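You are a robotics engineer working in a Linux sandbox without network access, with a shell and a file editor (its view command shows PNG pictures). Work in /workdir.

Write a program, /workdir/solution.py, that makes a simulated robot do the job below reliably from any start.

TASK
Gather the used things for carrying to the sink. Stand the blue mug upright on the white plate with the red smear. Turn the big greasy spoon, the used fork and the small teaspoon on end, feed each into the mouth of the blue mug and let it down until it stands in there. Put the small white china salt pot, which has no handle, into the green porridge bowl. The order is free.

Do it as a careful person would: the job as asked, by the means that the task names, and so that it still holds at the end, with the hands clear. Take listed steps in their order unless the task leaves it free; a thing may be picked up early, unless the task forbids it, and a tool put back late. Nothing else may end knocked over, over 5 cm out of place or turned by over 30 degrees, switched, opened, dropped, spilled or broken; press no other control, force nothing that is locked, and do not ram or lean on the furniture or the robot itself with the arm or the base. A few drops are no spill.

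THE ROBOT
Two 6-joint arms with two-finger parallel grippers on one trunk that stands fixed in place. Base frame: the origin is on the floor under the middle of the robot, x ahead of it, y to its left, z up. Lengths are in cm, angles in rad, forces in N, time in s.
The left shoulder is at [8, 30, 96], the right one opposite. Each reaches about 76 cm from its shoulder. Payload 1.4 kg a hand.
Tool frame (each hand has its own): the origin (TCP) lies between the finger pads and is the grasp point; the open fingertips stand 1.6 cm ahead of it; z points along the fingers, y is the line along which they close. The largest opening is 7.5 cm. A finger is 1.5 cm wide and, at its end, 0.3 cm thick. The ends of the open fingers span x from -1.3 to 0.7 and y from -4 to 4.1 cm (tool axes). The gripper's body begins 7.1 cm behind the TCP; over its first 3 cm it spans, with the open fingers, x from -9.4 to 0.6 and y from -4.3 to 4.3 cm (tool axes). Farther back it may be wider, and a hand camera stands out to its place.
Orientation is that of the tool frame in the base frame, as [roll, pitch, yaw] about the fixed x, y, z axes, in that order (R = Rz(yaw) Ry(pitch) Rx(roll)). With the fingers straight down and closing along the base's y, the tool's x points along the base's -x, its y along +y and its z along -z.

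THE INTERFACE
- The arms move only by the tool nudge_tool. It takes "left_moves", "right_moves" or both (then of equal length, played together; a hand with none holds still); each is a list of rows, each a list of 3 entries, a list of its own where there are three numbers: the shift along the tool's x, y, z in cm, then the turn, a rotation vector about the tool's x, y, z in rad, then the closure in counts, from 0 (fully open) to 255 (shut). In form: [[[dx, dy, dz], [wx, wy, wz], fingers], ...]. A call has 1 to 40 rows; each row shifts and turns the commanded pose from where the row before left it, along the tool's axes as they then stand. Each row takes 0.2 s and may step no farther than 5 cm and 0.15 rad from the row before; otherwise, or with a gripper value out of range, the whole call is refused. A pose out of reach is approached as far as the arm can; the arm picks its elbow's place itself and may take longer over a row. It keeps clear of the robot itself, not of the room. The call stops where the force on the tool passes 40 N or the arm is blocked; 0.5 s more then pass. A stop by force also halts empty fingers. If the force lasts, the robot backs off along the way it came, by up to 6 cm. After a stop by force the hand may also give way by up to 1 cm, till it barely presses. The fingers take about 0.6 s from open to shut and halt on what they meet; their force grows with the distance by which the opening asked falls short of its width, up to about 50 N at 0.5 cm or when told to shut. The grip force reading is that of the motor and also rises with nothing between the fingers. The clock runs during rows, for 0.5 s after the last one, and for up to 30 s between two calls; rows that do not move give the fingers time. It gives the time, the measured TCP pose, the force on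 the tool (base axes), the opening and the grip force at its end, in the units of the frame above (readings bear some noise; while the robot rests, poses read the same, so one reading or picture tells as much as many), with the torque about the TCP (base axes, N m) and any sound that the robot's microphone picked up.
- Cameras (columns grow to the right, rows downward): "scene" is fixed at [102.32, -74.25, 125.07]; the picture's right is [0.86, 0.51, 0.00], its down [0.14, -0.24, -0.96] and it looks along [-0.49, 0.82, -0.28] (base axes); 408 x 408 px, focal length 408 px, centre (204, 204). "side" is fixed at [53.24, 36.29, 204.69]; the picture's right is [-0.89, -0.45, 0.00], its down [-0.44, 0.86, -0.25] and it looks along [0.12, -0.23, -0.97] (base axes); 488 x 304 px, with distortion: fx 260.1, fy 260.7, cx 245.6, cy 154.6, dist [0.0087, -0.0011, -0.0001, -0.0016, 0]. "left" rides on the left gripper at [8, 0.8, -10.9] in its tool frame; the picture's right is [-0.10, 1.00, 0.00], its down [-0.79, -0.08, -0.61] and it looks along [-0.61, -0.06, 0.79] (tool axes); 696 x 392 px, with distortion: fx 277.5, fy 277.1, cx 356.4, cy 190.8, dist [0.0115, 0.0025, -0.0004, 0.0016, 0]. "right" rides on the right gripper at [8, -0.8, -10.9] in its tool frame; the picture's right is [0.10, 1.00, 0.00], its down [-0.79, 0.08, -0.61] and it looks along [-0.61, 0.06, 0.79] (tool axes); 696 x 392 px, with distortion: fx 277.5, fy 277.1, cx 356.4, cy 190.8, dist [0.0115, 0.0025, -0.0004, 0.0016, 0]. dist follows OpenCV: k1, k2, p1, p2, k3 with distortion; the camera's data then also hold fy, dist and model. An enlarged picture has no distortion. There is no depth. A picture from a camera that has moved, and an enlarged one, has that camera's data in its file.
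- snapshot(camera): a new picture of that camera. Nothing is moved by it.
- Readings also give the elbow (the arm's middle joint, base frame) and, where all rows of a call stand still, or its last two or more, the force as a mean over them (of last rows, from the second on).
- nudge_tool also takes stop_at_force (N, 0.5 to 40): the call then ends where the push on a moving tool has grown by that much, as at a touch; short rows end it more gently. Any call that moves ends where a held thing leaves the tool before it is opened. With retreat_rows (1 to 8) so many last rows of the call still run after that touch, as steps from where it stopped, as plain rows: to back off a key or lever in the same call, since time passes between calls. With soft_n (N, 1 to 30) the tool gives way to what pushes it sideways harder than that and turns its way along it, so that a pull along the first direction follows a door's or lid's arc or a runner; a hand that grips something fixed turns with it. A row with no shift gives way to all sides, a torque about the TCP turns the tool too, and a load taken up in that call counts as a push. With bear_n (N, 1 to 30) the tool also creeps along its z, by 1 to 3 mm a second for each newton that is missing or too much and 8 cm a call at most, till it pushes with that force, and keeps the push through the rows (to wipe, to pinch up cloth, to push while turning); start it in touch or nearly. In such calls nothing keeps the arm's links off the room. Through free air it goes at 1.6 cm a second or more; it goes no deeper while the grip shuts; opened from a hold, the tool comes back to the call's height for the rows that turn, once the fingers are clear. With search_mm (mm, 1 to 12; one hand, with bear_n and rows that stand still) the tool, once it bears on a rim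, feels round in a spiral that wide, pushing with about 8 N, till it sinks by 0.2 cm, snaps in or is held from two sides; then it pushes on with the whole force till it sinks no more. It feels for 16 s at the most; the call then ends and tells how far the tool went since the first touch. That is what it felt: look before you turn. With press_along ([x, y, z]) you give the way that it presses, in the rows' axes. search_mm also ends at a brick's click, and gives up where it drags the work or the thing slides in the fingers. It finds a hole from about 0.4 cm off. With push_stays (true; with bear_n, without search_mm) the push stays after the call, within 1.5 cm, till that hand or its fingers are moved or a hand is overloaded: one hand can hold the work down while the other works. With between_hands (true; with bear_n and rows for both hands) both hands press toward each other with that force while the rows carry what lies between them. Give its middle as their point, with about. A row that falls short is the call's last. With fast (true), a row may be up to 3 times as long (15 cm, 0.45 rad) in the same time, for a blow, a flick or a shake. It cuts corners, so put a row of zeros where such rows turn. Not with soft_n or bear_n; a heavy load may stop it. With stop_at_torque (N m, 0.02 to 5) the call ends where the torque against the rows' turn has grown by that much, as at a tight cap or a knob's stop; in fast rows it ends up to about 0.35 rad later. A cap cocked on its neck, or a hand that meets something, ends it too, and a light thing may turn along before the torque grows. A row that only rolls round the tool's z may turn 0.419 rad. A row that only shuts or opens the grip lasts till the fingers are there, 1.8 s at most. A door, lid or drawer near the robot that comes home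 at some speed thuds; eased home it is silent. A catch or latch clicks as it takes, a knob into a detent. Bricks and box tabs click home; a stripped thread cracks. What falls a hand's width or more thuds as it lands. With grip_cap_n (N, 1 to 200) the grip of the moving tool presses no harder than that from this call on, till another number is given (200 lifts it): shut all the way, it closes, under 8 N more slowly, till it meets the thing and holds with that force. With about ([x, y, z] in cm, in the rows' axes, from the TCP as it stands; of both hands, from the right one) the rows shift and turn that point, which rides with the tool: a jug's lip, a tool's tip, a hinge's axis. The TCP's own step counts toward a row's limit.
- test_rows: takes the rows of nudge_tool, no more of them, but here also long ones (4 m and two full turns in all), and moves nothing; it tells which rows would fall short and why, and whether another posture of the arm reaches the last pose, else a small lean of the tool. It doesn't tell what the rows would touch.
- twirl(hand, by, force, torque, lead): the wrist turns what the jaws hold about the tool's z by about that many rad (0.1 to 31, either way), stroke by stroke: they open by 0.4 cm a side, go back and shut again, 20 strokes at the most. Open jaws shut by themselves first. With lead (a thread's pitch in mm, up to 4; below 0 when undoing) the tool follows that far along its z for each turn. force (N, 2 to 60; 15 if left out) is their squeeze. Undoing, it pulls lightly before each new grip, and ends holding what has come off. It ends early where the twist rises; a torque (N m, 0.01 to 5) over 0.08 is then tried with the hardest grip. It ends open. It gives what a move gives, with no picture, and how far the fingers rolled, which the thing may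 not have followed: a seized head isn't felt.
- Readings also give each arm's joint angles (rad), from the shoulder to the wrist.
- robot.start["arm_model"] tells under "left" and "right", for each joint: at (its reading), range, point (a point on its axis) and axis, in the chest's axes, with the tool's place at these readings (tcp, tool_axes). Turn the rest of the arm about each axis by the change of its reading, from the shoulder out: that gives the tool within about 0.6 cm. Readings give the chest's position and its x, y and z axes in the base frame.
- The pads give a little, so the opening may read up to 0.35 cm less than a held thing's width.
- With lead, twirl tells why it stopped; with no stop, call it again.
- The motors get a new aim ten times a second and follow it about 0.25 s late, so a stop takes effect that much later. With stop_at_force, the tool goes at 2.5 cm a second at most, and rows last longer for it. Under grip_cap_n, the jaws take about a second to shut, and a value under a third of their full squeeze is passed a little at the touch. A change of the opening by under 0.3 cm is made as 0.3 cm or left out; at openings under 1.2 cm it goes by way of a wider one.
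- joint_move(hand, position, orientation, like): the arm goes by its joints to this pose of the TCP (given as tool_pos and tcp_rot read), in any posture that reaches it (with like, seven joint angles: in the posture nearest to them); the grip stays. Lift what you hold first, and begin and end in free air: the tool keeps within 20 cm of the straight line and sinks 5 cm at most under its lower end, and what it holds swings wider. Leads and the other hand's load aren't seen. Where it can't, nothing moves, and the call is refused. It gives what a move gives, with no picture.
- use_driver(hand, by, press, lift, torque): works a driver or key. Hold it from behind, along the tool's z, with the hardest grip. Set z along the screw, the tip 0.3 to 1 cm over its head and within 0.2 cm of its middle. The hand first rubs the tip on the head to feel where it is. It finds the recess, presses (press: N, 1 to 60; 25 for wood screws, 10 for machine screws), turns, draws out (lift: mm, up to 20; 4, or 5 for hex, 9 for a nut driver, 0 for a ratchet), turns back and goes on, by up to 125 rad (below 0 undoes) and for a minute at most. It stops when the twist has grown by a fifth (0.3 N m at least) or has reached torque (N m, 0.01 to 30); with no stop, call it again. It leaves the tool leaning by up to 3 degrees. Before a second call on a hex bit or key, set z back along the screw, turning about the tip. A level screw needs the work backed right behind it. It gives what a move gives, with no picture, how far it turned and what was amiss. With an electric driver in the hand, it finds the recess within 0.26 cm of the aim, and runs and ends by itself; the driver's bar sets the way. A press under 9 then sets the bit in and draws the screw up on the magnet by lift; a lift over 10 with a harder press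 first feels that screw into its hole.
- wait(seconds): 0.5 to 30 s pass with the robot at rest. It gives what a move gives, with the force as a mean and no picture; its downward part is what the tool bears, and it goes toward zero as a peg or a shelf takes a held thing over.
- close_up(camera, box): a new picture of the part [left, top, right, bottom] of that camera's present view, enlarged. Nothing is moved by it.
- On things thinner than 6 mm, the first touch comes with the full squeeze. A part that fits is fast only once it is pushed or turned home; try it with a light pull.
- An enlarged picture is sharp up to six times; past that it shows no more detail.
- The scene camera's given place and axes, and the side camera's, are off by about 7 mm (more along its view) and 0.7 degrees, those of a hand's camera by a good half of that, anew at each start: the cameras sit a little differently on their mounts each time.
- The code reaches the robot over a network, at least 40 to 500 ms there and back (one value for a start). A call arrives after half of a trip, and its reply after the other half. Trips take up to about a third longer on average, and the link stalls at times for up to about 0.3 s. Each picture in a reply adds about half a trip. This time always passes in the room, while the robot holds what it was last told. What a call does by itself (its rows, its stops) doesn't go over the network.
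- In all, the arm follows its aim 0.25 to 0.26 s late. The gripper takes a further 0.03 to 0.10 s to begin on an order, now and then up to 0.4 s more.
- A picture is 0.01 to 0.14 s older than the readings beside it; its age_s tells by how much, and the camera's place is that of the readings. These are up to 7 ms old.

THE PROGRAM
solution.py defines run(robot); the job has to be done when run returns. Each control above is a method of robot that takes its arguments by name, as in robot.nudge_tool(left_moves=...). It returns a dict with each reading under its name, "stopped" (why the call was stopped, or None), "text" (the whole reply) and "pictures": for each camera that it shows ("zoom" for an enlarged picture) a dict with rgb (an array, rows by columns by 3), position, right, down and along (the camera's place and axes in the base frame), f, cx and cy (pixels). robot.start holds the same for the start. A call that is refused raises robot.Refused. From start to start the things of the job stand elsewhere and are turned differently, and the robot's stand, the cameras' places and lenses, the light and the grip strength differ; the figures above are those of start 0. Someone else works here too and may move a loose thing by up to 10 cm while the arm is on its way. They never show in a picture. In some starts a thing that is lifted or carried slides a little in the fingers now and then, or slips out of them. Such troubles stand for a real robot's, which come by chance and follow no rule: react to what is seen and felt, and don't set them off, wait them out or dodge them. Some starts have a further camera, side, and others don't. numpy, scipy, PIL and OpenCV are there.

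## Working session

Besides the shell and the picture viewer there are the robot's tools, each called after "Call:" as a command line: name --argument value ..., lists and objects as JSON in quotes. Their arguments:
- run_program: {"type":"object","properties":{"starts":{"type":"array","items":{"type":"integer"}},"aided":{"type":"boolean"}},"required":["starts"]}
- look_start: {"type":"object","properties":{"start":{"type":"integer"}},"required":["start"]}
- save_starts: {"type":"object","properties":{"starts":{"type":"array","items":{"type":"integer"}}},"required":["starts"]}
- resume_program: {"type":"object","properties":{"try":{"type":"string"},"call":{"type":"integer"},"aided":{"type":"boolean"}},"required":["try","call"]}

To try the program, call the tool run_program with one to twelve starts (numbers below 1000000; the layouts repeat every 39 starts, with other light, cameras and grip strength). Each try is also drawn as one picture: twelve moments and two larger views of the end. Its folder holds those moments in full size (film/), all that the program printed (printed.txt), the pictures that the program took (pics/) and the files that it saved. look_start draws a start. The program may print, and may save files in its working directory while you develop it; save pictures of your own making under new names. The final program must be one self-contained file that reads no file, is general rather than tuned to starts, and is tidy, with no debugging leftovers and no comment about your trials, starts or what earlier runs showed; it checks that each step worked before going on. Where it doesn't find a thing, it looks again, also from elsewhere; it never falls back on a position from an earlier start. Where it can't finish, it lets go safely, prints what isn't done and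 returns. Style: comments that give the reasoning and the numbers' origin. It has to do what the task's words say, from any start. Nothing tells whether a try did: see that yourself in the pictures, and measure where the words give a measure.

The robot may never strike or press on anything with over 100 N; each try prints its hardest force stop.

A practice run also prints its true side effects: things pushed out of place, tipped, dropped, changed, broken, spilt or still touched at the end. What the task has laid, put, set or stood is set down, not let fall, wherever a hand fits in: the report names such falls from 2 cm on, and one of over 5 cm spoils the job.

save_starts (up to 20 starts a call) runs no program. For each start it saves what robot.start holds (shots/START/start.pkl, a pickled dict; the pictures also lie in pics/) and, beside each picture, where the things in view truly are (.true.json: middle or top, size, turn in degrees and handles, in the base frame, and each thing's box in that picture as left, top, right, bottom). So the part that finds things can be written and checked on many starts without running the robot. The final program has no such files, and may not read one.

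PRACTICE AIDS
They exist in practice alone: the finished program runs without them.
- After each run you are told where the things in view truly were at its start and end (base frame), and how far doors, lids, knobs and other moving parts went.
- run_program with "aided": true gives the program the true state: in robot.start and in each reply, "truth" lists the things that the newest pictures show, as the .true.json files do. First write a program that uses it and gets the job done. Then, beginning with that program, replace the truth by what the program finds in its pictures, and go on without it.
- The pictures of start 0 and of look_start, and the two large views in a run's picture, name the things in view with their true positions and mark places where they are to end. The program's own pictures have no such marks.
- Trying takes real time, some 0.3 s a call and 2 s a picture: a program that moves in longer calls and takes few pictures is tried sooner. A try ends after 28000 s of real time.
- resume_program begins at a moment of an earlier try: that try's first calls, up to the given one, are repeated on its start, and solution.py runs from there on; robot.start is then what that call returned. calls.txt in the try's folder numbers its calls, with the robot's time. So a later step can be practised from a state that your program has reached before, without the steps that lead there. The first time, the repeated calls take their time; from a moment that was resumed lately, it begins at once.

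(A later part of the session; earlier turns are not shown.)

```bash
cd /workdir && cat parts/30_view.py parts/40_things.py
```

```text
# --------------------------------------------------------------------------------------------
# Pictures, and fitting outlines to them
# --------------------------------------------------------------------------------------------

def blur(image, sigma):
    return cv2.GaussianBlur(image, (0, 0), sigma)


def sample(image, uv):
    """Image values at any points; zero outside."""
    flat = np.asarray(uv, np.float32).reshape(-1, 2)
    table = np.pad(flat, ((0, 256 - len(flat) % 256), (0, 0))).reshape(-1, 256, 2)
    values = cv2.remap(image, table, None, cv2.INTER_LINEAR).reshape((-1,) + image.shape[2:])
    return values[:len(flat)].reshape(uv.shape[:-1] + image.shape[2:])


def slopes(image):
    return cv2.Sobel(image, -1, 1, 0, scale=0.125), cv2.Sobel(image, -1, 0, 1, scale=0.125)


def edge_field(image):
    """Sharp edges as strength (0 to 1) times cos and sin of twice their direction.

    Steel mirrors whatever is around it, so only its outline is dependable. The stone's
    speckles and its glare are soft: their slope survives a blur, and is taken off. What is
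    left of them points every way and so averages to nothing along an outline.
    """
    image = 16 * np.sqrt(image.astype(np.float32))  # Evens out contrast in light and shade.
    gx, gy = slopes(blur(image, 0.6))
    field = np.dstack([(gy * gy - gx * gx).mean(2), -2 * (gx * gy).mean(2)])
    fine = np.sqrt(norm(field)) + 1e-3
    gx, gy = slopes(blur(image, 2.0))
    sharp = np.maximum(fine - 1.2 * np.sqrt((gx * gx + gy * gy).mean(2)), 0)
    grain = 1.5 + 2 * np.percentile(sharp[::3, ::3], 70)
    return field * (sharp ** 2 / (sharp ** 2 + grain ** 2) / fine ** 2)[..., None]


def tint(rgb, name):
    """Whether colours are of a kind. The limits are wide, as each camera has its own cast."""
    r, g, b = np.moveaxis(rgb.astype(np.float32), -1, 0)
    top, low = np.maximum(np.maximum(r, g), b), np.minimum(np.minimum(r, g), b)
    if name == "blue":
        return (b > 1.8 * r + 10) & (b > 1.25 * g)
    if name == "green":
        return (g > 1.45 * r + 6) & (g > 1.08 * b)
    if name == "yellow":
        return (np.minimum(r, g) > 1.5 * b + 15) & (g > 0.75 * r)
    if name == "red":
        return (r > 1.08 * g) & (r > 1.05 * b) & (g > 50)
    if name == "vivid":
        return (top > 80) & (top > 1.6 * low)
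    return (top > 85) & (top < 1.55 * low)  # White china, in light or shade.


class View:
    """A picture, undistorted, and how deep one can see at each pixel before the robot is in the way."""

    def __init__(self, source, picture):
        self.source, self.given, self.rgb = source, picture_pose(picture), picture["rgb"]
        self.focal = np.array([picture["f"], picture.get("fy", picture["f"])])
        self.centre = np.array([picture["cx"], picture["cy"]]) - 0.5
        self.depth = np.full(self.rgb.shape[:2], 1000, np.float32)
        if "dist" in picture:
            lens = np.r_[np.c_[np.diag(self.focal), self.centre], [[0, 0, 1]]]
            self.rgb, self.depth = (cv2.undistort(image, lens, np.array(picture["dist"], float))
                                    for image in (self.rgb, self.depth))
        self.depth = cv2.erode(self.depth, np.ones((7, 7)), borderValue=0)
        self.vessels = {}  # Where china stood when the picture was taken; it hides things too.
        self.fields = {}
        self.locate()

    @property
    def free(self):
        return (self.depth > 500).astype(np.uint8)

    def locate(self):
        self.pose = self.source.camera_pose(self.given)

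    def project(self, points):
        local = (points - self.pose.p) @ self.pose.R
        uv = local[..., :2] / np.maximum(local[..., 2:], 0.5) * self.focal + self.centre
        return np.where(local[..., 2:] > 0.5, uv, -1e4)

    def rays(self, uv):
        flat = (uv - self.centre) / self.focal
        return vec(flat[..., 0], flat[..., 1], 1)

    def on_level(self, uv, z):
        rays = self.rays(uv) @ self.pose.R.T
        return self.pose.p + rays * (z - self.pose.p[2]) / np.minimum(rays[..., 2:], -1e-3)

    def scale(self, point):
        """Pixels to the centimetre at a point."""
        return self.focal[0] / np.maximum((point - self.pose.p) @ self.pose.R[:, 2], 0.5)

    def may_show(self, points, radius):
        half = np.array(self.rgb.shape[1::-1]) / 2
        return (np.abs(self.project(points) - half) - half).max(-1) < 2 * radius * self.scale(points)

    def sees(self, points):
        return sample(self.depth, self.project(points)) > np.maximum((points - self.pose.p) @ self.pose.R[:, 2], 1)

    def shows(self, thing, points):
        """Like `sees`, but minds the walls of vessels other than the thing itself."""
        way = self.pose.p - points
        rays = points[:, None] + way[:, None] * np.minimum(np.arange(0, 45, 0.7) / norm(way)[:, None], 1)[..., None]
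        seen = self.sees(points)
        for vessel, pose in self.vessels.items():
            if vessel is not thing:
                seen &= ~vessel.crossed_by(pose.inv()(rays))
        return seen

    def hide_hull(self, points, pad):
        uv = np.clip(self.project(points), -1e4, 1e4)
        if uv.min() > -1e4:
            hull = cv2.convexHull(uv.round().astype(np.int32))
            cv2.fillConvexPoly(self.depth, hull, 0)
            cv2.polylines(self.depth, [hull], True, 0, 2 * pad)

    def hide_balls(self, balls):
        drawn, scales = np.full_like(self.depth, 1000), self.scale(balls[:, :3])
        for k in np.argsort(scales):
            uv, size = self.project(balls[k, :3]), scales[k] * balls[k, 3]
            if np.abs(uv).max() < 3000 and size < 400:
                cv2.circle(drawn, uv.round().astype(int).tolist(), int(1.15 * size), self.focal[0] / scales[k], -1)
        self.depth = np.minimum(self.depth, drawn)

    def field(self, level):
        """The edge field, widened about twofold at each level for a wider capture."""
        if level not in self.fields:
            if level == 0:
                self.fields[0] = edge_field(self.rgb) * (self.depth > 0)[..., None]
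            else:
                self.fields[level] = blur(self.field(0), 0.7 * 2 ** level) * 1.7 ** level
        return self.fields[level]

    def support(self, outline, poses, reach=0.0):
        """How well each piece of an outline lies on an edge, for each of the poses."""
        ends = self.project(poses(outline.reshape(-1, 3))).astype(np.float32)
        first, second = ends[..., 0::2, :], ends[..., 1::2, :]
        dx, dy = np.moveaxis(second - first, -1, 0)
        pixels = reach * self.scale(poses.p.reshape(-1, 3)[0])
        field = sample(self.field(int(np.clip(np.log2(pixels + 1e-3), 0, 4))), (first + second) / 2)
        return (field[..., 0] * (dx * dx - dy * dy) + field[..., 1] * 2 * dx * dy) / (
            dx * dx + dy * dy + 1e-6)


def fit_outline(shape, pose, views, spread, frame=None, finest=0.05):
    """Moves a shape till its outline lies on the views' edges. Gives the pose and its score.

    `spread` says how far to search: three shifts and three turns in `frame`, which is the
    shape's own if not given. Each round tries a cloud of poses on edges that are widened to
    match, then halves the cloud. Where the views leave a choice, the smaller move wins.
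    """
    spread, frame = np.asarray(spread, float), frame or pose
    lever = np.r_[1, 1, 1, [shape.size + norm(pose.p - frame.p)] * 3]
    count = min(50 * 2 ** np.count_nonzero(spread), 1000)
    move, reach = np.zeros(6), (spread * lever).max()
    while True:
        moves = move + RANDOM.uniform(-1, 1, (count, 6)) * np.minimum(spread, reach / lever)
        moves[0] = move
        poses = frame * Pose.of(moves) * (frame.inv() * pose)
        scores = score_outline(shape, poses, views, reach / 4)
        best = (scores - 0.015 * norm(moves / (spread + 1e-9)) ** 2).argmax()
        move, reach = moves[best], 0.55 * reach
        if reach < finest:
            return poses[best], score_outline(shape, poses[[best]], views, finest / 2)[0]


def sightings(shape, pose, views):
    """For each view that shows a shape: the pieces of outline in sight, and their weight.

    Views with more detail count for more, and so do near ones, as their errors matter less.
    """
    for view in views:
        scale = view.scale(pose.p)
        if view.may_show(pose.p, shape.size):
            outline = shape.outline(pose.inv()(view.pose.p[None])[0])
            seen = view.shows(shape, pose(outline.mean(1)))
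            if seen.mean() > 0.15:
                nearness = 80 / (40 + norm(view.pose.p - pose.p))
                yield view, outline[seen], min(scale / 10, 1.5) ** 2 * nearness * seen.mean()


def weighted(scores, weights):
    """A mean in which too little in sight counts against."""
    return sum(score * weight for score, weight in zip(scores, weights)) / max(sum(weights), 0.4)


def score_outline(shape, poses, views, reach=0.0):
    """Mean support over all that the views show of a shape near the first of the poses."""
    seen = list(sightings(shape, poses[0], views))
    return np.zeros(len(poses.p)) + weighted(
        [view.support(outline, poses, reach).mean(-1) for view, outline, _ in seen], [s[2] for s in seen])


def presence(shape, pose, views):
    """Like the outline's score, but each view may be off by the 0.35 cm that calibration leaves."""
    steps = np.linspace(-0.35, 0.35, 15)
    seen, nudges = list(sightings(shape, pose, views)), vec(*grid(steps, steps), 0)
    return weighted([view.support(outline, pose.shifted(nudges @ view.pose.R.T)).mean(-1).max()
                     for view, outline, _ in seen], [s[2] for s in seen])


# --------------------------------------------------------------------------------------------
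# Calibration on the stone's speckles
# --------------------------------------------------------------------------------------------

MAP_SCALE = 4  # Cells to the centimetre; a speckle is about 1 cm wide.
MAP_CORNER = np.array([-5.0, -110.0])  # The map holds all that the arms can reach.
MAP = np.dstack([np.mgrid[0:100 * MAP_SCALE, 0:220 * MAP_SCALE].transpose(1, 2, 0) / MAP_SCALE
                 + MAP_CORNER, np.full((100 * MAP_SCALE, 220 * MAP_SCALE), COUNTER)])


def map_cell(points):
    """Column and row in the map."""
    return (points[..., 1::-1] - MAP_CORNER[::-1]) * MAP_SCALE


class Sheet:
    """Views from one place, laid flat on the worktop's plane and reduced to speckle contrast."""

    def __init__(self, views):
        self.view, self.pose = views[0], views[0].pose
        grey, self.valid = np.zeros(MAP.shape[:2], np.float32), np.zeros(MAP.shape[:2], bool)
        away = norm(MAP - self.pose.p)
        for view in views:
            uv = view.project(MAP)
            # Speckles need about 2.5 px/cm along the direction in which they are foreshortened.
            good = view.sees(MAP) & (
                view.scale(MAP) * (self.pose.p[2] - COUNTER) > 2.5 * away)
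            flat = sample(blur(np.sqrt(view.rgb.mean(2, dtype=np.float32)), 1.0), uv)
            grey[good], self.valid = flat[good], self.valid | good
        inside = self.valid.astype(np.float32)
        band = blur(grey, 0.8) / (blur(inside, 0.8) + 1e-3) - blur(grey, 4) / (blur(inside, 4) + 1e-3)
        band *= inside
        self.contrast = band / np.sqrt(blur(band * band, 6) + 0.02)


def match_sheets(a, b, reach):
    """Spots of the stone that both sheets show, as rays of their cameras; None if too few."""
    half, reach = 9, int(reach * MAP_SCALE)  # Patches of 4.5 cm hold a dozen speckles.
    both = cv2.erode((a.valid & b.valid).astype(np.uint8), np.ones((2 * half + 1,) * 2))
    edge = half + reach
    cells = np.argwhere(both[edge:-edge:7, edge:-edge:7]) * 7 + edge
    found = []
    for i, j in cells[RANDOM.permutation(len(cells))[:350]]:
        fit = cv2.matchTemplate(b.contrast[i - edge:i + edge + 1, j - edge:j + edge + 1],
                                a.contrast[i - half:i + half + 1, j - half:j + half + 1],
                                cv2.TM_CCOEFF_NORMED)
        k, m = np.unravel_index(fit.argmax(), fit.shape)
        if fit[k, m] > 0.6 and 0 < min(k, m) and max(k, m) < 2 * reach:
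            around = np.array([fit[k - 1:k + 2, m], fit[k, m - 1:m + 2]])
            curve = around @ [-1, 2, -1]
            if curve.min() > 0.03:  # A straight edge fits anywhere along itself.
                peak = [k - reach, m - reach] + (around[:, 2] - around[:, 0]) / (2 * curve)
                found.append([MAP[i, j, :2], MAP[i, j, :2] + peak / MAP_SCALE])
    if len(found) < 20:
        return None
    found = np.array(found)
    agree = cv2.findHomography(found[:, 0], found[:, 1], cv2.RANSAC, 0.25)[1]
    if agree is None or agree.sum() < max(20, 0.25 * len(found)):
        return None
    found = standing(found[agree[:, 0] > 0][:40]).p
    return [(sheet.view, sheet.pose.inv()(found[:, side])) for side, sheet in enumerate((a, b))]


def calibrate(groups):
    """Fits the errors of arms and cameras so that all views agree about the stone.

    Each group holds the views from one place. The first round has to catch errors of several
    degrees; the later ones match more exactly, on sheets that are by then nearly aligned.
    Gives the matched spots, which are sure to be bare worktop.
    """
    sources = list({group[0].source.name: group[0].source for group in groups}.values())
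    sizes = np.concatenate([source.ERROR_SIZE for source in sources])
    cuts = np.cumsum([len(source.ERROR_SIZE) for source in sources])[:-1]

    def spots(errors):
        for source, error in zip(sources, np.split(errors * sizes, cuts)):
            source.set_error(error)
        for group in groups:
            group[0].locate()
        sides = []
        for side in zip(*matches):
            eyes = np.concatenate([np.broadcast_to(v.pose.p, rays.shape) for v, rays in side])
            ways = np.concatenate([rays @ v.pose.R.T for v, rays in side])
            sides.append(eyes + ways * (COUNTER - eyes[:, 2:]) / ways[:, 2:])
        return sides

    def misfit(errors):
        # The model is good to some 0.1 cm, and spots of one pair of views err together,
        # hence the larger unit. The root softens wrong matches.
        first, second = spots(errors)
        off = (first - second)[:, :2] / 0.35
        return np.r_[(off / (1 + norm(off)[:, None] ** 2) ** 0.25).ravel(), errors]

    errors = np.concatenate([source.error for source in sources]) / sizes
    for reach in (6.0, 3.0, 1.0):
        sheets = [Sheet(group) for group in groups]
        coarse = np.array([sheet.valid[::8, ::8].ravel() for sheet in sheets], np.float32)
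        overlap = coarse @ coarse.T - np.diag(coarse.sum(1))
        pairs = {(max(i, j), min(i, j)) for i, row in enumerate(overlap)
                 for j in np.argsort(-row)[:5] if row[j] > 40}
        matches = [match_sheets(sheets[i], sheets[j], reach) for i, j in sorted(pairs)]
        matches = [match for match in matches if match]
        if len(matches) < 3:
< truncated lines 310-321 >
...---------------------

class Vessel:
    """A round piece of china. Its origin is under its middle; a handle points along x."""

    def __init__(self, name, profile, wall, floor, colour, handle=False):
        self.name, self.profile, self.colour = name, np.array(profile, float), colour
        self.wall, self.floor = wall, floor
        self.radius, self.size = self.profile[:, 0].max(), self.profile.max()
        self.lip, self.height = self.profile[-1]
        self.hull = np.vstack([circle(r, z, 16) for r, z in profile])
        self.bar = np.zeros((0, 3))
        if handle:
            self.bar = subdivide([[4.5, 0, 8.1], [5.9, 0, 7.7], [7.0, 0, 6.2], [7.2, 0, 4.8],
                                  [6.8, 0, 3.2], [5.7, 0, 2.0], [4.5, 0, 1.6]], 1.0)
        rings = np.vstack([circle(r - 0.8, max(z, 0.8), 12)[1:] for r, z in profile[::2]]
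                          + [circle(self.lip - 0.8, self.height - 0.8, 12)[1:], self.bar])
        self.balls = np.c_[rings, np.full(len(rings), 0.8)]
        # Distances from the china, tabled by radius and height in steps of 0.1 cm.
        shell = subdivide([[0, floor], [np.interp(floor, *self.profile.T[::-1]), floor]], 0.05)
        shell = np.vstack([shell, subdivide(profile, 0.05), subdivide(self.profile - [wall, 0], 0.05)])
        table = np.ones((200, 300), bool)
        table[(shell[:, 1] * 10).round().astype(int) + 50, (shell[:, 0] * 10).round().astype(int)] = False
        self.table = ndimage.distance_transform_edt(table) / 10

    def distance(self, points):
        rows, columns = (points[..., 2] * 10 + 50.5).astype(int), (norm(points[..., :2]) * 10 + 0.5).astype(int)
        distance = self.table[np.clip(rows, 0, 199), np.minimum(columns, 299)]
        if len(self.bar):
            distance = np.minimum(distance, ball_distance(points, self.balls[-len(self.bar):]))
        return distance

    def crossed_by(self, lines):
        """Whether lines of closely spaced points pass through the wall."""
        z = lines[..., 2]
        inside = norm(lines[..., :2]) < np.interp(z, *self.profile.T[::-1])
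        return ((inside[:, 1:] != inside[:, :-1]) & (z[:, 1:] < self.height) & (z[:, 1:] > 0)).any(1)

    def outline(self, eye):
        """Rim and silhouette as seen from a point."""
        towards = rot(2, bearing(eye)).T
        rim = circle(self.lip, self.height - 0.1)
        if self.colour == "white" and self.wall:  # White on white: only the far lip shows.
            rim = rim[7:30]
        lines = [rim]
        if self.wall:
            inner = circle(self.lip - self.wall, self.height - 0.05)
            lines += [inner[:9], inner[28:]]
            r, z = subdivide(self.profile, 0.7).T
            grazing = (r - np.gradient(r, z) * (z - eye[2])) / max(norm(eye[:2]), 0.1)
            angle = np.arccos(np.where(np.abs(grazing) < 1, grazing, np.nan))
            lines += [vec(r * np.cos(angle), side * r * np.sin(angle), z) for side in (1, -1)]
        pieces = segments(*lines)
        return pieces[np.isfinite(pieces).all((1, 2))] @ towards

    def colour_marks(self):
        """Rings of points, the way they face (outward, upward), a colour, and if it is wanted."""
        around = (circle(self.radius + 1.5, 0, 8), (0.6, 0.8), self.colour, False)
        if not self.wall:
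            return [(circle(0.85 * self.lip, self.height - 0.3, 8), (0, 1), "white", True),
                    (circle(1.8, self.floor, 4), (0, 1), "red", True), around]
        marks = [(circle(self.lip - self.wall - 0.1, self.height - 0.7, 8), (-0.95, 0.3), "white", True)]
        for z in (0.4 * self.height, 0.75 * self.height):
            low, r, high = np.interp([z - 0.5, z, z + 0.5], *self.profile.T[::-1])
            marks.append((circle(r, z, 8), (1, low - high), self.colour, True))
        return marks + [around]


class Cutlery:
    """A spoon or fork lying on its back. Its origin is under its middle, its head along x."""

    THICKNESS = 0.24

    def __init__(self, name, profile, scale=1.0, tines=0.0):
        # The profile gives, from the handle's end on: distance, half the width, height.
        profile = np.array(profile) * scale
        self.name, self.length = name, profile[-1, 0]
        self.size = self.length / 2
        self.profile = profile - [self.size, 0, 0]
        edge = subdivide(self.profile, 0.6 * scale)
        self.edges = segments(edge, edge[::-1] * [1, -1, 1], np.array([edge[0] * [1, -1, 1], edge[0]]))
        if tines:
            tine = edge[edge[:, 0] > self.size - tines]
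            self.edges = np.vstack([self.edges] + [segments(tine * [1, y, 1]) for y in (0.33, -0.33)])
        self.hull = np.vstack([edge, edge * [1, -1, 1]])
        edge = subdivide(self.profile, 0.9)
        centres = np.vstack([edge, edge * [1, -1, 1], edge[edge[:, 1] > 0.8] * [1, 0, 1]])
        self.balls = np.c_[centres, np.full(len(centres), 0.15)]

    def distance(self, points):
        return ball_distance(points, self.balls)

    def point(self, x):
        return vec(x, 0, np.interp(x, self.profile[:, 0], self.profile[:, 2]))

    def outline(self, eye):
        """The near edge shows its lower side, the far edge its upper one."""
        near = np.tanh(self.edges[..., 1:2] * eye[1])
        return self.edges - near * np.sign(eye[2]) * self.THICKNESS / 2 * UP


class Fingers:
    """The edges of each open finger that its own camera sees: the pad's two, and the back's."""

    size = 4.0
    EDGES = ([[0.47, 3.78, 1.57], [-0.2, 3.78, 1.68], [-0.9, 3.77, 1.23], [-2.37, 3.74, -0.97], [-3.6, 3.75, -2.85]],
             [[0.51, 3.75, 1.35], [0.93, 3.75, -3.22], [1.18, 3.75, -5.89]],
             [[0.6, 4.01, 1.43], [0.6, 4.52, -1.3], [0.8, 5.33, -3.72], [1.0, 5.85, -5.56]])

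    def outline(self, eye):
        return segments(*[subdivide(line, 0.2) * [1, side, 1] for line in self.EDGES for side in (1, -1)])


# Profiles give radius and height; `floor` is the height of the bottom inside.
MUG_PROFILE = [[3.3, 0], [3.75, 0.3], [3.88, 1.0], [3.88, 5.0], [3.88, 9.2], [3.85, 9.5]]
MUG = Vessel("blue mug", MUG_PROFILE, 0.38, 0.7, "blue", handle=True)
COFFEE = Vessel("yellow mug", MUG_PROFILE, 0.38, 0.7, "yellow", handle=True)
PLATE = Vessel("plate", [[6.0, 0], [9.92, 2.0]], 0, 0.9, "white")
BOWL = Vessel("green bowl", [[3.5, 0], [5.0, 1.2], [6.3, 2.8], [7.1, 4.6], [7.45, 6.8]], 0.35, 1.1, "green")
POT = Vessel("salt pot", [[2.0, 0], [2.7, 0.3], [3.05, 0.9], [3.4, 2.6], [3.57, 4.0], [3.3, 5.5],
                          [2.65, 7.4]], 0.3, 0.5, "white")
SPOON_PROFILE = [[0, 0.25, 0.3], [0.3, 0.52, 0.27], [0.8, 0.62, 0.24], [2.2, 0.61, 0.2], [4.5, 0.56, 0.5],
                 [8.0, 0.42, 1.1], [11.5, 0.28, 1.65], [12.4, 0.33, 1.6], [12.9, 0.85, 1.45],
                 [13.6, 1.45, 1.35], [14.5, 1.83, 1.3], [15.6, 1.97, 1.3], [16.8, 1.8, 1.3],
                 [17.9, 1.3, 1.3], [18.6, 0.7, 1.3], [18.9, 0, 1.3]]
SPOON = Cutlery("big spoon", SPOON_PROFILE)
TEASPOON = Cutlery("teaspoon", SPOON_PROFILE, scale=14.0 / 18.9)
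FORK = Cutlery("fork", [[0, 0.2, 0.3], [0.3, 0.48, 0.27], [0.8, 0.56, 0.24], [2.3, 0.55, 0.2],
                        [4.5, 0.5, 0.4], [8.0, 0.38, 0.9], [11.3, 0.25, 1.35], [12.0, 0.45, 1.25],
                        [13.0, 1.0, 0.95], [14.2, 1.25, 0.45], [15.3, 1.22, 0.2], [16.5, 1.18, 0.45],
                        [18.0, 1.1, 1.2], [19.5, 1.05, 2.1]], tines=5.0)
VESSELS, CUTLERY = (PLATE, MUG, BOWL, POT, COFFEE), (TEASPOON, FORK, SPOON)


def colour_score(thing, places, views):
    """The share of a vessel's marks that have the right colour, were it at each of the places."""
    marks = thing.colour_marks()
    right, weight = np.zeros((2, len(marks), len(places)))
    for view in views:
        tints = {name: tint(view.rgb, name).astype(np.float32) for name in {m[2] for m in marks}}
        near, free = np.flatnonzero(view.may_show(places, thing.size)), view.free
        for k, (ring, (out, up), name, wanted) in enumerate(marks):
            normals = out * ring[1:] * [1, 1, 0] / ring[0, 0] + up * UP
            points = places[near, None] + ring[1:]
            sight, uv = view.pose.p - points, view.project(points)
            facing = np.maximum((sight * normals).sum(-1) / norm(sight) - 0.1, 0) * sample(free, uv)
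            has = sample(tints[name], uv)
            right[k, near] += (facing * (has if wanted else 1 - has)).sum(-1)
            weight[k, near] += facing.sum(-1)
    # Marks that are out of sight count as doubtful. One kind that is wrong spoils the whole.
    return np.exp(np.log((right + 0.15) / (weight + 0.5)).mean(0))


def handle_yaw(thing, pose, views):
    """The turn at which a mug's handle has its colour. Over the mug's own body it tells nothing."""
    yaws = np.radians(np.arange(0, 360, 4))
    bars = standing(pose.p, pose.p[2], yaws)(thing.bar)
    votes = np.zeros(len(yaws))
    for view in views:
        body = np.zeros_like(view.free)
        corners = view.project(pose(thing.hull))
        if corners.min() > -1e4:
            cv2.fillConvexPoly(body, cv2.convexHull(corners.round().astype(np.int32)), 1)
            vote = (2 * tint(view.rgb, thing.colour) - 1.0) * view.free * (1 - body)
            votes += sample(vote.astype(np.float32), view.project(bars)).sum(-1)
    return yaws[ndimage.gaussian_filter1d(votes, 1.5, mode="wrap").argmax()]


def find_vessel(thing, views, places):
    """Colour names the likely places; the outline picks among them. Gives pose and score."""
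    colours = colour_score(thing, places, views)
    best, best_score = Pose(places[colours.argmax()]), 0.0
    for _ in range(25):
        k = colours.argmax()
        if colours[k] < 0.3 or best_score > 0.55 * colours[k] ** 0.5:  # No outline scores more.
            break
        colours[norm(places - places[k]) < 3.5] = 0
        pose, score = fit_outline(thing, Pose(places[k]), views, [2.2, 2.2, 0, 0, 0, 0], finest=0.2)
        score *= colour_score(thing, pose.p[None], views)[0] ** 0.5
        if score > best_score:
            best, best_score = pose, score
    best = refit(thing, best, views, 0.6)
    return best, presence(thing, best, views) * colour_score(thing, best.p[None], views)[0] ** 0.5


def refit(thing, pose, views, shift, rise=0.0):
    """The pose of a thing that is within some way of where it is thought to be."""
    pose = fit_outline(thing, pose, views, [shift, shift, rise, 0, 0, shift / 12 * (thing in CUTLERY)])[0]
    if thing in CUTLERY:
        return pose
    return standing(pose.p, pose.p[2], handle_yaw(thing, pose, views)) if len(thing.bar) else pose


def ground_edges(views):
    """The views' edges, laid on the map at the height of a handle."""
    total, weight = np.zeros(MAP.shape[:2], np.complex64), np.zeros(MAP.shape[:2], np.float32)
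    coarse = MAP[::4, ::4] + 0.8 * UP
    for view in views:
        # Steep, close views count most: the pieces are not flat, and their edges are fine.
        steepness = (view.pose.p[2] - COUNTER) / norm(coarse - view.pose.p)
        trust = view.sees(coarse) * steepness ** 3 * np.minimum(view.scale(coarse) / 9, 1) ** 2
        trust = cv2.resize(trust.astype(np.float32), MAP.shape[1::-1])
        field = view.field(0)
        rows, columns = np.nonzero(norm(field) * view.free > 0.15)
        strength = field[rows, columns, 0] + 1j * field[rows, columns, 1]
        way = np.exp(0.5j * np.angle(strength))
        spots = view.on_level(vec(columns, rows), COUNTER + 0.8)
        steps = view.on_level(vec(columns + way.real, rows + way.imag), COUNTER + 0.8) - spots
        cells = map_cell(spots).round().astype(int)
        inside = ((cells >= 0) & (cells < MAP.shape[1::-1])).all(1)
        drawn = np.zeros_like(total)
        np.add.at(drawn, (cells[inside, 1], cells[inside, 0]),
                  (np.abs(strength) * np.minimum(norm(steps), 0.3) * np.exp(2j * bearing(steps)))[inside])
        total += trust * drawn
        weight += trust
    return total / np.maximum(weight, 0.3)


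def cutlery_candidates(thing, edges, allowed, count=8):
    """The places and turns at which a piece's outline fits the map of edges best."""
    rows, columns = (np.flatnonzero(allowed.any(axis)) for axis in (1, 0))
    window = np.s_[max(rows[0] - 60, 0):rows[-1] + 60, max(columns[0] - 60, 0):columns[-1] + 60]
    shape = [fft.next_fast_len(n) for n in edges[window].shape]
    smooth = ndimage.gaussian_filter(edges[window], 1.0)
    spectrum = fft.fft2(smooth / (np.abs(smooth) + 0.1), shape)  # Faint edges count nearly in full.
    # A line that runs on past the ends is the worktop's front or a joint, and counts against.
    beyond = segments(*[subdivide([[way * (thing.size + 1), y, 0], [way * (thing.size + 5), y, 0]], 0.5)
                        for way in (1, -1) for y in (0.3, -0.3)])
    weights = np.r_[np.ones(len(thing.edges)), np.full(len(beyond), -0.7 * len(thing.edges) / len(beyond))]
    best, turn = np.zeros((2, *shape))
    for yaw in np.radians(np.arange(0, 180, 3)):
        pieces = np.vstack([thing.edges, beyond]) @ rot(2, yaw).T
        cells = (pieces.mean(1) * MAP_SCALE).round().astype(int)
        template = np.zeros(shape, np.complex64)
        np.add.at(template, (cells[:, 0], cells[:, 1]), weights * np.exp(-2j * bearing(pieces[:, 1] - pieces[:, 0])))
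        # Mirroring the template through its middle turns the piece end for end.
        for angle, kernel in ((yaw + np.pi, fft.fft2(template)), (yaw, fft.fft2(template.conj()).conj())):
            response = fft.ifft2(spectrum * kernel).real
            turn[response > best] = angle
            best = np.maximum(best, response)
    places = MAP[window]
    best = best[:places.shape[0], :places.shape[1]] * allowed[window]
    found = []
    for _ in range(count):
        cell = np.unravel_index(best.argmax(), best.shape)
        found.append(standing(places[cell], COUNTER, turn[cell]))
        best[norm(places - places[cell]) < 2.5] = 0
    return found


def overlap(thing, pose, other, other_pose):
    """Whether a piece of cutlery and another thing would be in the same place."""
    return np.mean(other.distance((other_pose.inv() * pose)(thing.hull)) < 0.7) > 0.3


def find_cutlery(things, views, allowed, taken):
    """Pose and score of each piece that is found. Each spot goes to the piece that fits best."""
    edges = ground_edges(views)
    fits = []
    for thing in things:
        for guess in cutlery_candidates(thing, edges, allowed):
            for turn in (0, np.pi):  # The flat map does not tell head from handle for sure.
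                start = standing(guess.p, COUNTER, guess.yaw + turn)
                fits.append((thing, *fit_outline(thing, start, views, [1.6, 0.6, 0, 0, 0, 0.06], finest=0.15)))
    found, taken = {}, dict(taken)
    for thing, pose, _ in sorted(fits, key=lambda fit: -fit[2]):
        if thing not in found and not any(overlap(thing, pose, *other) for other in taken.items()):
            taken[thing] = pose = refit(thing, pose, views, 0.4)
            found[thing] = pose, presence(thing, pose, views)
    return found
```

```bash
cd /workdir && tail -n 12 parts/30_view.py && cat parts/50_plan.py parts/60_world.py
```

```text
        pairs = {(max(i, j), min(i, j)) for i, row in enumerate(overlap)
                 for j in np.argsort(-row)[:5] if row[j] > 40}
        matches = [match_sheets(sheets[i], sheets[j], reach) for i, j in sorted(pairs)]
        matches = [match for match in matches if match]
        if len(matches) < 3:
            raise Setback("the cameras cannot be matched on the worktop")
        errors = least_squares(misfit, errors, max_nfev=12).x
        stone = spots(errors)
        for group in groups:
            for view in group:
                view.locate()
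    return stone[0][norm(stone[0] - stone[1]) < 0.3]


# --------------------------------------------------------------------------------------------
# Room to move
# --------------------------------------------------------------------------------------------

class Room:
    """What one arm has to keep clear of.

    That is the worktop up to `floor`, the known things, the robot, and everything outside
    the polygon `bounds`, where tall things may stand that have not been looked at.
    """

    def __init__(self, bounds, things, balls, floor=COUNTER):
        self.walls = ConvexHull(bounds).equations
        self.things = [(thing, pose.inv()) for thing, pose in things.items()]
        self.balls, self.floor = balls, floor

    def clearance(self, balls, tips=0):
        """The least room around some balls. The first `tips` of them may touch the worktop."""
        centres = balls[..., :3]
        room = centres[..., 2] - self.floor
        room[..., :tips] = np.inf
        room = np.minimum(room, -(centres[..., :2] @ self.walls[:, :2].T + self.walls[:, 2]).max(-1)
                          + balls[..., 3])
        for thing, back in self.things:
            local = back(centres)
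            near = norm(local) < thing.size + 12
            room[near] = np.minimum(room[near], thing.distance(local[near]))
        return (np.minimum(room, ball_distance(centres, self.balls)) - balls[..., 3]).min(-1)


def optimise(cost, size, guess=None):
    """Minimises a function on the unit cube: random points, then ever closer kin of the best.

    A guess is kept if it is nearly as good, so that a plan does not change without need.
    """
    points = RANDOM.random((3000 * size, size))
    costs = cost(points)
    for width in np.geomspace(0.2, 0.02, max(6, size)):
        best = np.argsort(costs)[:40]
        changes = width * RANDOM.normal(size=(800, size)) * (RANDOM.random((800, size)) < 0.5)
        fresh = np.clip(points[RANDOM.choice(best, 800)] + changes, 0, 1)
        points, costs = np.vstack([points[best], fresh]), np.r_[costs[best], cost(fresh)]
    if guess is not None and cost(guess[None])[0] < costs.min() + 1:
        return cost(guess[None])[0], guess
    return costs.min(), points[costs.argmin()]


def find_path(start, goal, spread, room_at, margin=2.0):
    """A short polyline between two states along which `room_at` stays above the margin.

    States are scaled so that a unit is about a centimetre. Random states near the straight
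    line make a graph, and only the links of its shortest route are ever tested. Close to an
    end that has less room than the margin, that end's room is enough.
    """
    ends = np.array([start, goal])
    end_room = np.minimum(room_at(ends), margin) - 0.25

    def free(states):
        needed = end_room + 0.15 * norm(states[:, None] - ends)
        return room_at(states) >= np.minimum(needed.min(1), margin)

    if free(subdivide(ends, 1.0)).all():
        return ends
    for width in (0.4, 1.0, 2.0):
        share = np.clip(RANDOM.uniform(-0.3, 1.3, (700, 1)), 0, 1)
        nodes = start + share * (goal - start) + width * spread * RANDOM.normal(
            size=(700, len(start))) * RANDOM.uniform(0.2, 1, (700, 1))
        nodes = np.vstack([ends, nodes[free(nodes)][:70]])
        costs, tested = norm(nodes[:, None] - nodes) + 4, set()
        for _ in range(400):
            before = dijkstra(costs, indices=0, return_predecessors=True)[1]
            if before[1] < 0:
                break
            route = [1]
            while route[0] != 0:
                route.insert(0, before[route[0]])
            for i, j in zip(route, route[1:]):
                if (i, j) not in tested and not free(subdivide(nodes[[i, j]], 1.0)).all():
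                    costs[i, j] = costs[j, i] = 0
                    break
                tested.add((i, j))
            else:
                return nodes[route]
    raise Setback("there is no free way")


# --------------------------------------------------------------------------------------------
# The workplace: getting about in it, and looking around
# --------------------------------------------------------------------------------------------

# About how far the hand moves for a radian of each joint.
JOINT_LEVER = np.array([45.0, 45, 35, 24, 18, 12])
# Folded up over its base and turned outward, an arm is out of the way and out of the pictures.
PARKED = np.array([-0.6, -0.55, 1.75, 1.3, np.pi / 2, 0])
TALLEST = COUNTER + 9.5  # The mugs are the tallest things near the worktop's front.
SURE = 0.24  # A thing that is there scores 0.3 to 0.7 on its outline, a chance fit 0.1 to 0.2.
HOMES = {POT: BOWL, MUG: PLATE, FORK: MUG, SPOON: MUG, TEASPOON: MUG}


class Workplace:
    def __init__(self, robot):
        self.link = Link(robot)
        self.arms = [Arm(self.link, name) for name in ("left", "right")]
        self.cameras = [FixedCamera(name, picture) for name, picture in robot.start["pictures"].items()
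                        if name in ("scene", "side")]
        self.poses = {}  # Where each thing was last seen, unless it is in a hand or in the mug.
        self.missing = set(VESSELS + CUTLERY)  # Things that have to be searched for.
        self.in_mug = {}  # The poses of cutlery that stands in the mug, relative to it.
        self.stone = self.worktop = None  # Spots of bare worktop, and the polygon around them.
        places = vec(*grid(np.arange(0.0, 95), np.arange(-105.0, 105)), COUNTER)
        self.places = places[self.reach(places) < 82]

    def partner(self, arm):
        return self.arms[arm is self.arms[0]]

    def reach(self, points):
        return np.minimum(*[norm((points - arm.base)[..., :2]) for arm in self.arms])

    def off_stone(self, points):
        """How far points lie outside the part of the worktop that has been seen."""
        return (points[..., :2] @ self.worktop[:, :2].T + self.worktop[:, 2]).max(-1)

    # ---- moving

    def room(self, arm, without=None, floor=COUNTER, near=50, partner_at=None):
        """The room for an arm: `near` around the arms' bases, and as far as the things of the job."""
        partner = self.partner(arm)
        bounds = [each.base + circle(near, 0, 16) for each in self.arms]
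        bounds += [pose.p + circle(20 if thing is PLATE else thing.size + 3, 0, 8)
                   for thing, pose in self.poses.items()]
        # The trunk: a mast between the shoulders, and the bench that they stand on.
        balls = [vec(-4, 0, np.arange(90, 150, 5), 6), vec(*grid([-2, 8], np.arange(-35, 36, 7)), 84, 8),
                 vec(*arm.base[:2], [92, 97], 6)]
        balls += [partner.balls(q, partner.gap) for q in partner_at or [partner.joints]]
        if partner.load:
            balls.append(carry_balls(partner.pose * partner.grasp, partner.load.balls))
        if MUG in self.poses:
            for thing, pose in self.in_mug.items():
                handle = carry_balls(pose, thing.balls)
                balls.append(carry_balls(self.poses[MUG], handle[handle[:, 2] > MUG.height]))
        things = {thing: pose for thing, pose in self.poses.items() if thing is not without}
        return Room(np.vstack(bounds)[:, :2], things, np.vstack(balls), floor)

    @staticmethod
    def hand_room(arm, room, q, gap, tips=0):
        """Clearance of an arm at some joint angles, from the room and from itself."""
        balls = arm.balls(q, gap)
        hand, upper_arm = balls[..., :-9, None, :], balls[..., None, -3:, :]
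        apart = norm((hand - upper_arm)[..., :3]) - (hand + upper_arm)[..., 3]
        return np.minimum(room.clearance(balls[..., :-3, :], tips), apart.min((-1, -2)))

    def room_at(self, arm, room, q):
        """Clearance of an arm and its load."""
        clearance = self.hand_room(arm, room, q, arm.gap)
        if arm.load:
            load = carry_balls(arm.fk(q) * arm.grasp, arm.load.balls)
            clearance = np.minimum(clearance, room.clearance(load))
        return clearance

    def travel(self, arm, goal, room=None):
        """Goes to some joint angles, around whatever is in the way."""
        room = room or self.room(arm)

        def room_at(states):
            q = states / JOINT_LEVER
            limit = np.minimum(q - JOINT_LOW, JOINT_HIGH - q).min(-1)
            return np.minimum(self.room_at(arm, room, q), 4 + 100 * limit)

        path = find_path(arm.joints * JOINT_LEVER, goal * JOINT_LEVER, np.full(6, 14.0), room_at)
        arm.follow(path[1:] / JOINT_LEVER)

    def carry(self, arm, goal):
        """Takes the load to a pose. China goes by a way on which it stays upright."""
        if arm.load in CUTLERY:
            return self.travel(arm, arm.ik(goal * arm.grasp.inv())[0])
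        room, start = self.room(arm), arm.pose * arm.grasp

        def solve(states):  # The load's place, and its turn at a lever of 15 cm.
            turned = Pose(states[:, :3], Rotation.from_rotvec(states[:, 3:] / 15).as_matrix() @ start.R)
            return arm.ik(turned * arm.grasp.inv())

        def room_at(states):
            q, margin = solve(states)
            return np.minimum(self.room_at(arm, room, q), 2 + 100 * margin)

        path = find_path(np.r_[start.p, 0, 0, 0], np.r_[goal.p, 15 * (goal * start.inv()).turn()],
                         np.array([10, 10, 5, 0, 0, 4]), room_at)
        arm.follow(solve(subdivide(path, 0.5))[0], 2.5)

    def withdraw(self, arm):
        """Raises an empty hand from the shoulder till it is above the things, and parks it."""
        q = arm.joints - np.linspace(0, 0.5, 21)[:, None] * [0, 1, 0, 0, 0, 0]
        hand = arm.balls(q, arm.gap)[:, :-9]
        steps = np.count_nonzero((hand[..., 2] - hand[..., 3]).min(1) < TALLEST + 1)
        if steps:
            arm.follow(q[:steps + 1], 2.5)
        self.park(arm)

    def park(self, arm):
        if np.abs(arm.joints - PARKED).max() > 0.05:
            self.travel(arm, PARKED, self.room(arm, floor=TALLEST, near=54))

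    # ---- looking

    def take(self, source, box=None):
        """A new view, enlarged if a box is given, with the robot masked out of it."""
        if box is None:
            picture = self.link.call("snapshot", camera=source.name)["pictures"][source.name]
        else:
            picture = self.link.call("close_up", camera=source.name, box=box)["pictures"]["zoom"]
        view = View(source, picture)
        view.vessels = {thing: pose for thing, pose in self.poses.items()
                        if thing in VESSELS and thing not in self.missing}
        view.vessels.update({arm.load: arm.pose * arm.grasp for arm in self.arms if arm.load in VESSELS})
        for arm in self.arms:
            if arm is not source:
                view.hide_balls(arm.balls(arm.joints, arm.gap))
                continue
            for side in (1, -1):
                finger = np.array([[0.6, 0, 1.9], [-1.3, 0, 1.9], [0.6, 0.5, 1.9], [1.3, 2.5, -4.0],
                                   [1.3, 2.5, -6.2], [-6, 0, -4], [-9, 0, -6], [-9, 2, -6]])
                view.hide_hull(arm.pose((finger + [0, arm.gap / 2, 0]) * [1, side, 1]), 8)
            view.hide_hull(arm.pose(vec(*grid([0.9, -9], [-4.8, 4.8], [-5.3, -8.5]))), 8)
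        return view

    def zoom(self, source, points):
        """An enlarged view of some points, at 20 pixels to the cm or less; None if none show."""
        view = source.preview()
        uv, size = view.project(points), np.array(view.rgb.shape[1::-1])
        inside = ((uv > 0) & (uv < size)).all(1)
        if inside.mean() < 0.15:
            return None
        low, high = uv[inside].min(0) - 3, uv[inside].max(0) + 3
        share = max(((high - low) / size).max(), view.scale(points[inside].mean(0)) / 20, 1 / 6)
        if share > 0.8:
            return self.take(source)
        middle = np.clip((low + high) / 2, share * size / 2, size - share * size / 2)
        return self.take(source, np.r_[middle - share * size / 2, middle + share * size / 2].round().astype(int).tolist())

    def glance(self, points):
        """Views of some points and 3 cm around them, from all cameras as they stand."""
        around = np.vstack([points + way for way in circle(3.0, 0, 4)])
        return [view for source in self.cameras + self.arms if (view := self.zoom(source, around))]

    def tiles(self, camera, area):
        """Up to six enlarged views that cover an area of the worktop at 9 pixels to the cm."""
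        view, views = camera.preview(), []
        size = np.array(view.rgb.shape[1::-1])
        area = area[view.sees(area)]
        uv, left = view.project(area), np.ones(len(area), bool)
        halves = size / 2 / np.clip(9 / view.scale(area), 1, 6)[:, None]
        middles = np.clip(uv, halves, size - halves)
        covers = (np.abs(uv - middles[:, None]) < 0.96 * halves[:, None]).all(-1)
        while len(views) < 6 and left.sum() > 0.04 * len(area):
            k = (covers & left).sum(1).argmax()
            left &= ~covers[k]
            box = np.r_[middles[k] - halves[k], middles[k] + halves[k]]
            views.append(self.take(camera, box.round().astype(int).tolist()))
        return views

    def viewpoints(self, arm, room, points, steepest, farthest):
        """Random postures that are clear, and how well the hand's camera sees each point from each."""

        def covers(eyes, points):
            local = eyes.inv()(points)
            across, down = np.moveaxis(local[..., :2] / np.maximum(local[..., 2:], 1e-3), -1, 0)
            # The picture is free above the fingertips, and lower down to the sides of the hand.
            free = (np.abs(across) < 1.1) & (down > -0.62) & (down < np.maximum(np.abs(across) - 0.5, -0.2))
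            steep = (eyes.p[:, 2:] - points[:, 2]) / norm(local)
            return free * (norm(local) < farthest) * np.clip((steep - steepest) / 0.15 + 0.5, 0, 1)

        q = RANDOM.uniform([-1.3, -0.7, 0.5, -0.2, 0.7, -2.0], [1.3, 1.1, 2.4, 1.48, 2.45, 2.0], (60000, 6))
        tools = arm.fk(q)
        above = (tools.p[:, 2] > room.floor + 3) & (tools.p[:, 2] < 130)
        q, eyes = q[above], tools[above] * arm.mount
        promise = covers(eyes, RANDOM.choice(points, 24)).mean(1) * RANDOM.uniform(0.3, 1, len(q))
        q = np.vstack([arm.joints, q[np.argsort(-promise)[:1500]]])
        q = q[self.room_at(arm, room, q) > 3]
        return q, covers(arm.fk(q) * arm.mount, points)

    def sweep(self, arm, area, unseen, least, most):
        """Views of an area from one hand, each the one that shows most that is still unseen."""
        room = self.room(arm, floor=TALLEST + 1.5, near=54)
        q, covers = self.viewpoints(arm, room, area, 0.65, 45)
        chosen, views = [], []
        while len(chosen) < min(most, len(q)):
            gains = covers @ (unseen + 0.05)
            # Unlike postures are what tells one joint's error from another's.
            for k in chosen:
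                gains *= np.minimum(norm((q - q[k])[:, 3:]), 1.0)
            new = (covers[gains.argmax()] * unseen).mean()
            if gains.max() == 0 or (len(chosen) >= least and new < 0.025):
                break
            chosen.append(gains.argmax())
            unseen *= 1 - 0.8 * covers[chosen[-1]]
        while chosen:
            k = min(chosen, key=lambda k: norm((q[k] - arm.joints) * JOINT_LEVER))
            chosen.remove(k)
            self.travel(arm, q[k], room)
            views.append(self.take(arm))
        self.park(arm)
        return views

    def watch(self, worker, postures, points):
        """Aims the idle hand's camera at some points, keeping clear of where the worker will go."""
        arm = self.partner(worker)
        postures = [(1 - share) * worker.joints + share * postures[0] for share in (0, 0.3, 0.6)] + postures
        q, covers = self.viewpoints(arm, self.room(arm, floor=TALLEST + 3, partner_at=postures), points, 0.15, 70)
        if len(q) == 0:
            return self.travel(arm, PARKED)
        eyes = (arm.fk(q) * arm.mount).p
        # Lines of sight to a few of the points, all but their ends, have to be free.
        aims = points[np.linspace(0, len(points) - 1, 5).astype(int)]
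        lines = eyes[:, None, None] + np.linspace(0.3, 0.88, 10)[:, None] * (aims - eyes[:, None])[:, :, None]
        room = self.room(arm, near=90, partner_at=postures[-1:])
        free = (room.clearance(np.pad(lines, [(0, 0)] * 3 + [(0, 1)])) > 0.5).mean(1)
        # A view at right angles to the scene camera's tells what that one cannot.
        ways = np.vstack([self.cameras[0].preview().pose.p, eyes]) - points.mean(0)
        ways /= norm(ways)[:, None]
        stretch = norm((arm.fk(q).p - arm.base)[:, :2])
        merit = (covers.mean(1) * free * (1.3 - 0.5 * (ways[1:] @ ways[0]) ** 2 + 0.3 * ways[1:, 2])
                 - np.maximum(stretch - 25, 0) / 80 - norm((q - arm.joints) * JOINT_LEVER) / 400)
        self.travel(arm, q[merit.argmax()])

    def fit_mount(self, arm, views):
        """Finds where the camera sits from the fingers, which stay put while the room blurs away."""
        mean = View(arm, self.link.robot.start["pictures"][arm.name])
        mean.pose = arm.given_mount
        mean.fields = {0: np.mean([edge_field(view.rgb) for view in views], 0)}
        fits = [fit_outline(Fingers(), Pose(), [mean], [1.0, 1.0, 2.0, 0, 0, 0], Pose(R=mean.pose.R), 0.02)
                for _ in range(4)]
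        arm.mount = max(fits, key=lambda fit: fit[1])[0].inv() * arm.given_mount

    def survey(self):
        """Lifts the hands, looks the worktop over, calibrates and finds the things."""
        for arm in self.arms:
            # The hands may begin beside the worktop and below it: first straight up.
            # They lean back on the way, as the wrist cannot point straight down up there.
            tool = arm.pose
            if tool.p[2] < TALLEST + 3:
                arm.glide(Pose(vec(*tool.p[:2], TALLEST + 4), tool.R @ rot(1, -0.3)), speed=3.5)
            self.park(arm)
        for camera in self.cameras:
            camera.overview = self.take(camera)
        # The plate lies amid the other things. Without it, all in reach is searched.
        plate, score = find_vessel(PLATE, [camera.overview for camera in self.cameras], self.places)
        area = self.places[(self.places[:, :2] % 3 == 0).all(1)]
        area = area[(self.reach(area) > 22) & (self.reach(area) < 76)]
        if score > 0.05:
            area = area[norm(area - plate.p) < 50]
            area = area[(area - plate.p)[:, :2] @ plate.p[:2] > -25 * norm(plate.p[:2])]
        groups = [self.tiles(camera, area) for camera in self.cameras]
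        unseen = (self.reach(area) < 62) * 1.0
        for arm in self.arms:
            views = self.sweep(arm, area, unseen, 6, 10)
            if views:
                self.fit_mount(arm, views)
            groups += [[view] for view in views]
        self.stone = calibrate([group for group in groups if group])
        self.worktop = ConvexHull(self.stone[:, :2]).equations
        self.search(VESSELS + CUTLERY, sum(groups, []), plate.p, 200)

    def search(self, things, views, centre, radius):
        """Finds missing things in some views, within a radius of a point."""

        def allowed(points):
            return (self.off_stone(points) < 7) & (norm((points - centre)[..., :2]) < radius)

        def note(thing, pose, score):
            if score > SURE:
                self.poses[thing] = pose
                self.missing.discard(thing)
                for view in views if thing in VESSELS else ():
                    view.vessels[thing] = pose

        for thing in [thing for thing in things if thing in VESSELS]:
            places = self.places[allowed(self.places)]
            for other, pose in self.known().items():
                apart = norm((places - pose.p)[:, :2])
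                if other is HOMES.get(thing):
                    places[apart < other.radius, 2] = pose.p[2] + other.floor
                elif other in VESSELS and HOMES.get(other) is not thing:
                    places = places[apart > other.radius + 2]
            if len(places):
                note(thing, *find_vessel(thing, views, places))
        pieces, cells = [thing for thing in things if thing in CUTLERY], allowed(MAP) & (self.reach(MAP) < 76)
        if pieces and cells.any():
            for thing, fit in find_cutlery(pieces, views, cells, self.known()).items():
                note(thing, *fit)

    def known(self):
        return {thing: pose for thing, pose in self.poses.items() if thing not in self.missing}

    def seek(self, thing):
        """Looks for a missing thing from new places: as far as it may have been moved, then all over."""
        free = [arm for arm in self.arms if not arm.load]
        for arm in free:
            self.withdraw(arm)
        for radius, most in ((12, 2), (24, 4), (200, 8))[0 if thing in self.poses else 2:]:
            centre = self.poses.get(thing, Pose()).p
            area = self.places[(self.places[:, :2] % 3 == 0).all(1)]
            area = area[(self.off_stone(area) < 7) & (norm((area - centre)[:, :2]) < radius + thing.size)]
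            views, unseen = sum([self.tiles(camera, area) for camera in self.cameras], []), np.ones(len(area))
            for arm in free if len(area) else ():
                views += self.sweep(arm, area, unseen, 1, most)
            self.search([thing], views, centre, radius)
            if thing not in self.missing:
                return
        raise Setback(f"the {thing.name} cannot be found")

    def confirm(self, thing, views):
        """Checks that a thing is still about where it was, and measures it anew.

        Its height is left a little free, or a slanting view would turn an error of height into
        a much larger one of distance.
        """
        pose = refit(thing, self.poses[thing], views, 1.5 if thing in VESSELS else 1.0, 0.3)
        if presence(thing, pose, views) < SURE:
            self.missing.add(thing)
            raise Setback(f"the {thing.name} is not where it was")
        self.poses[thing] = standing(pose.p, self.poses[thing].p[2], pose.yaw)
```

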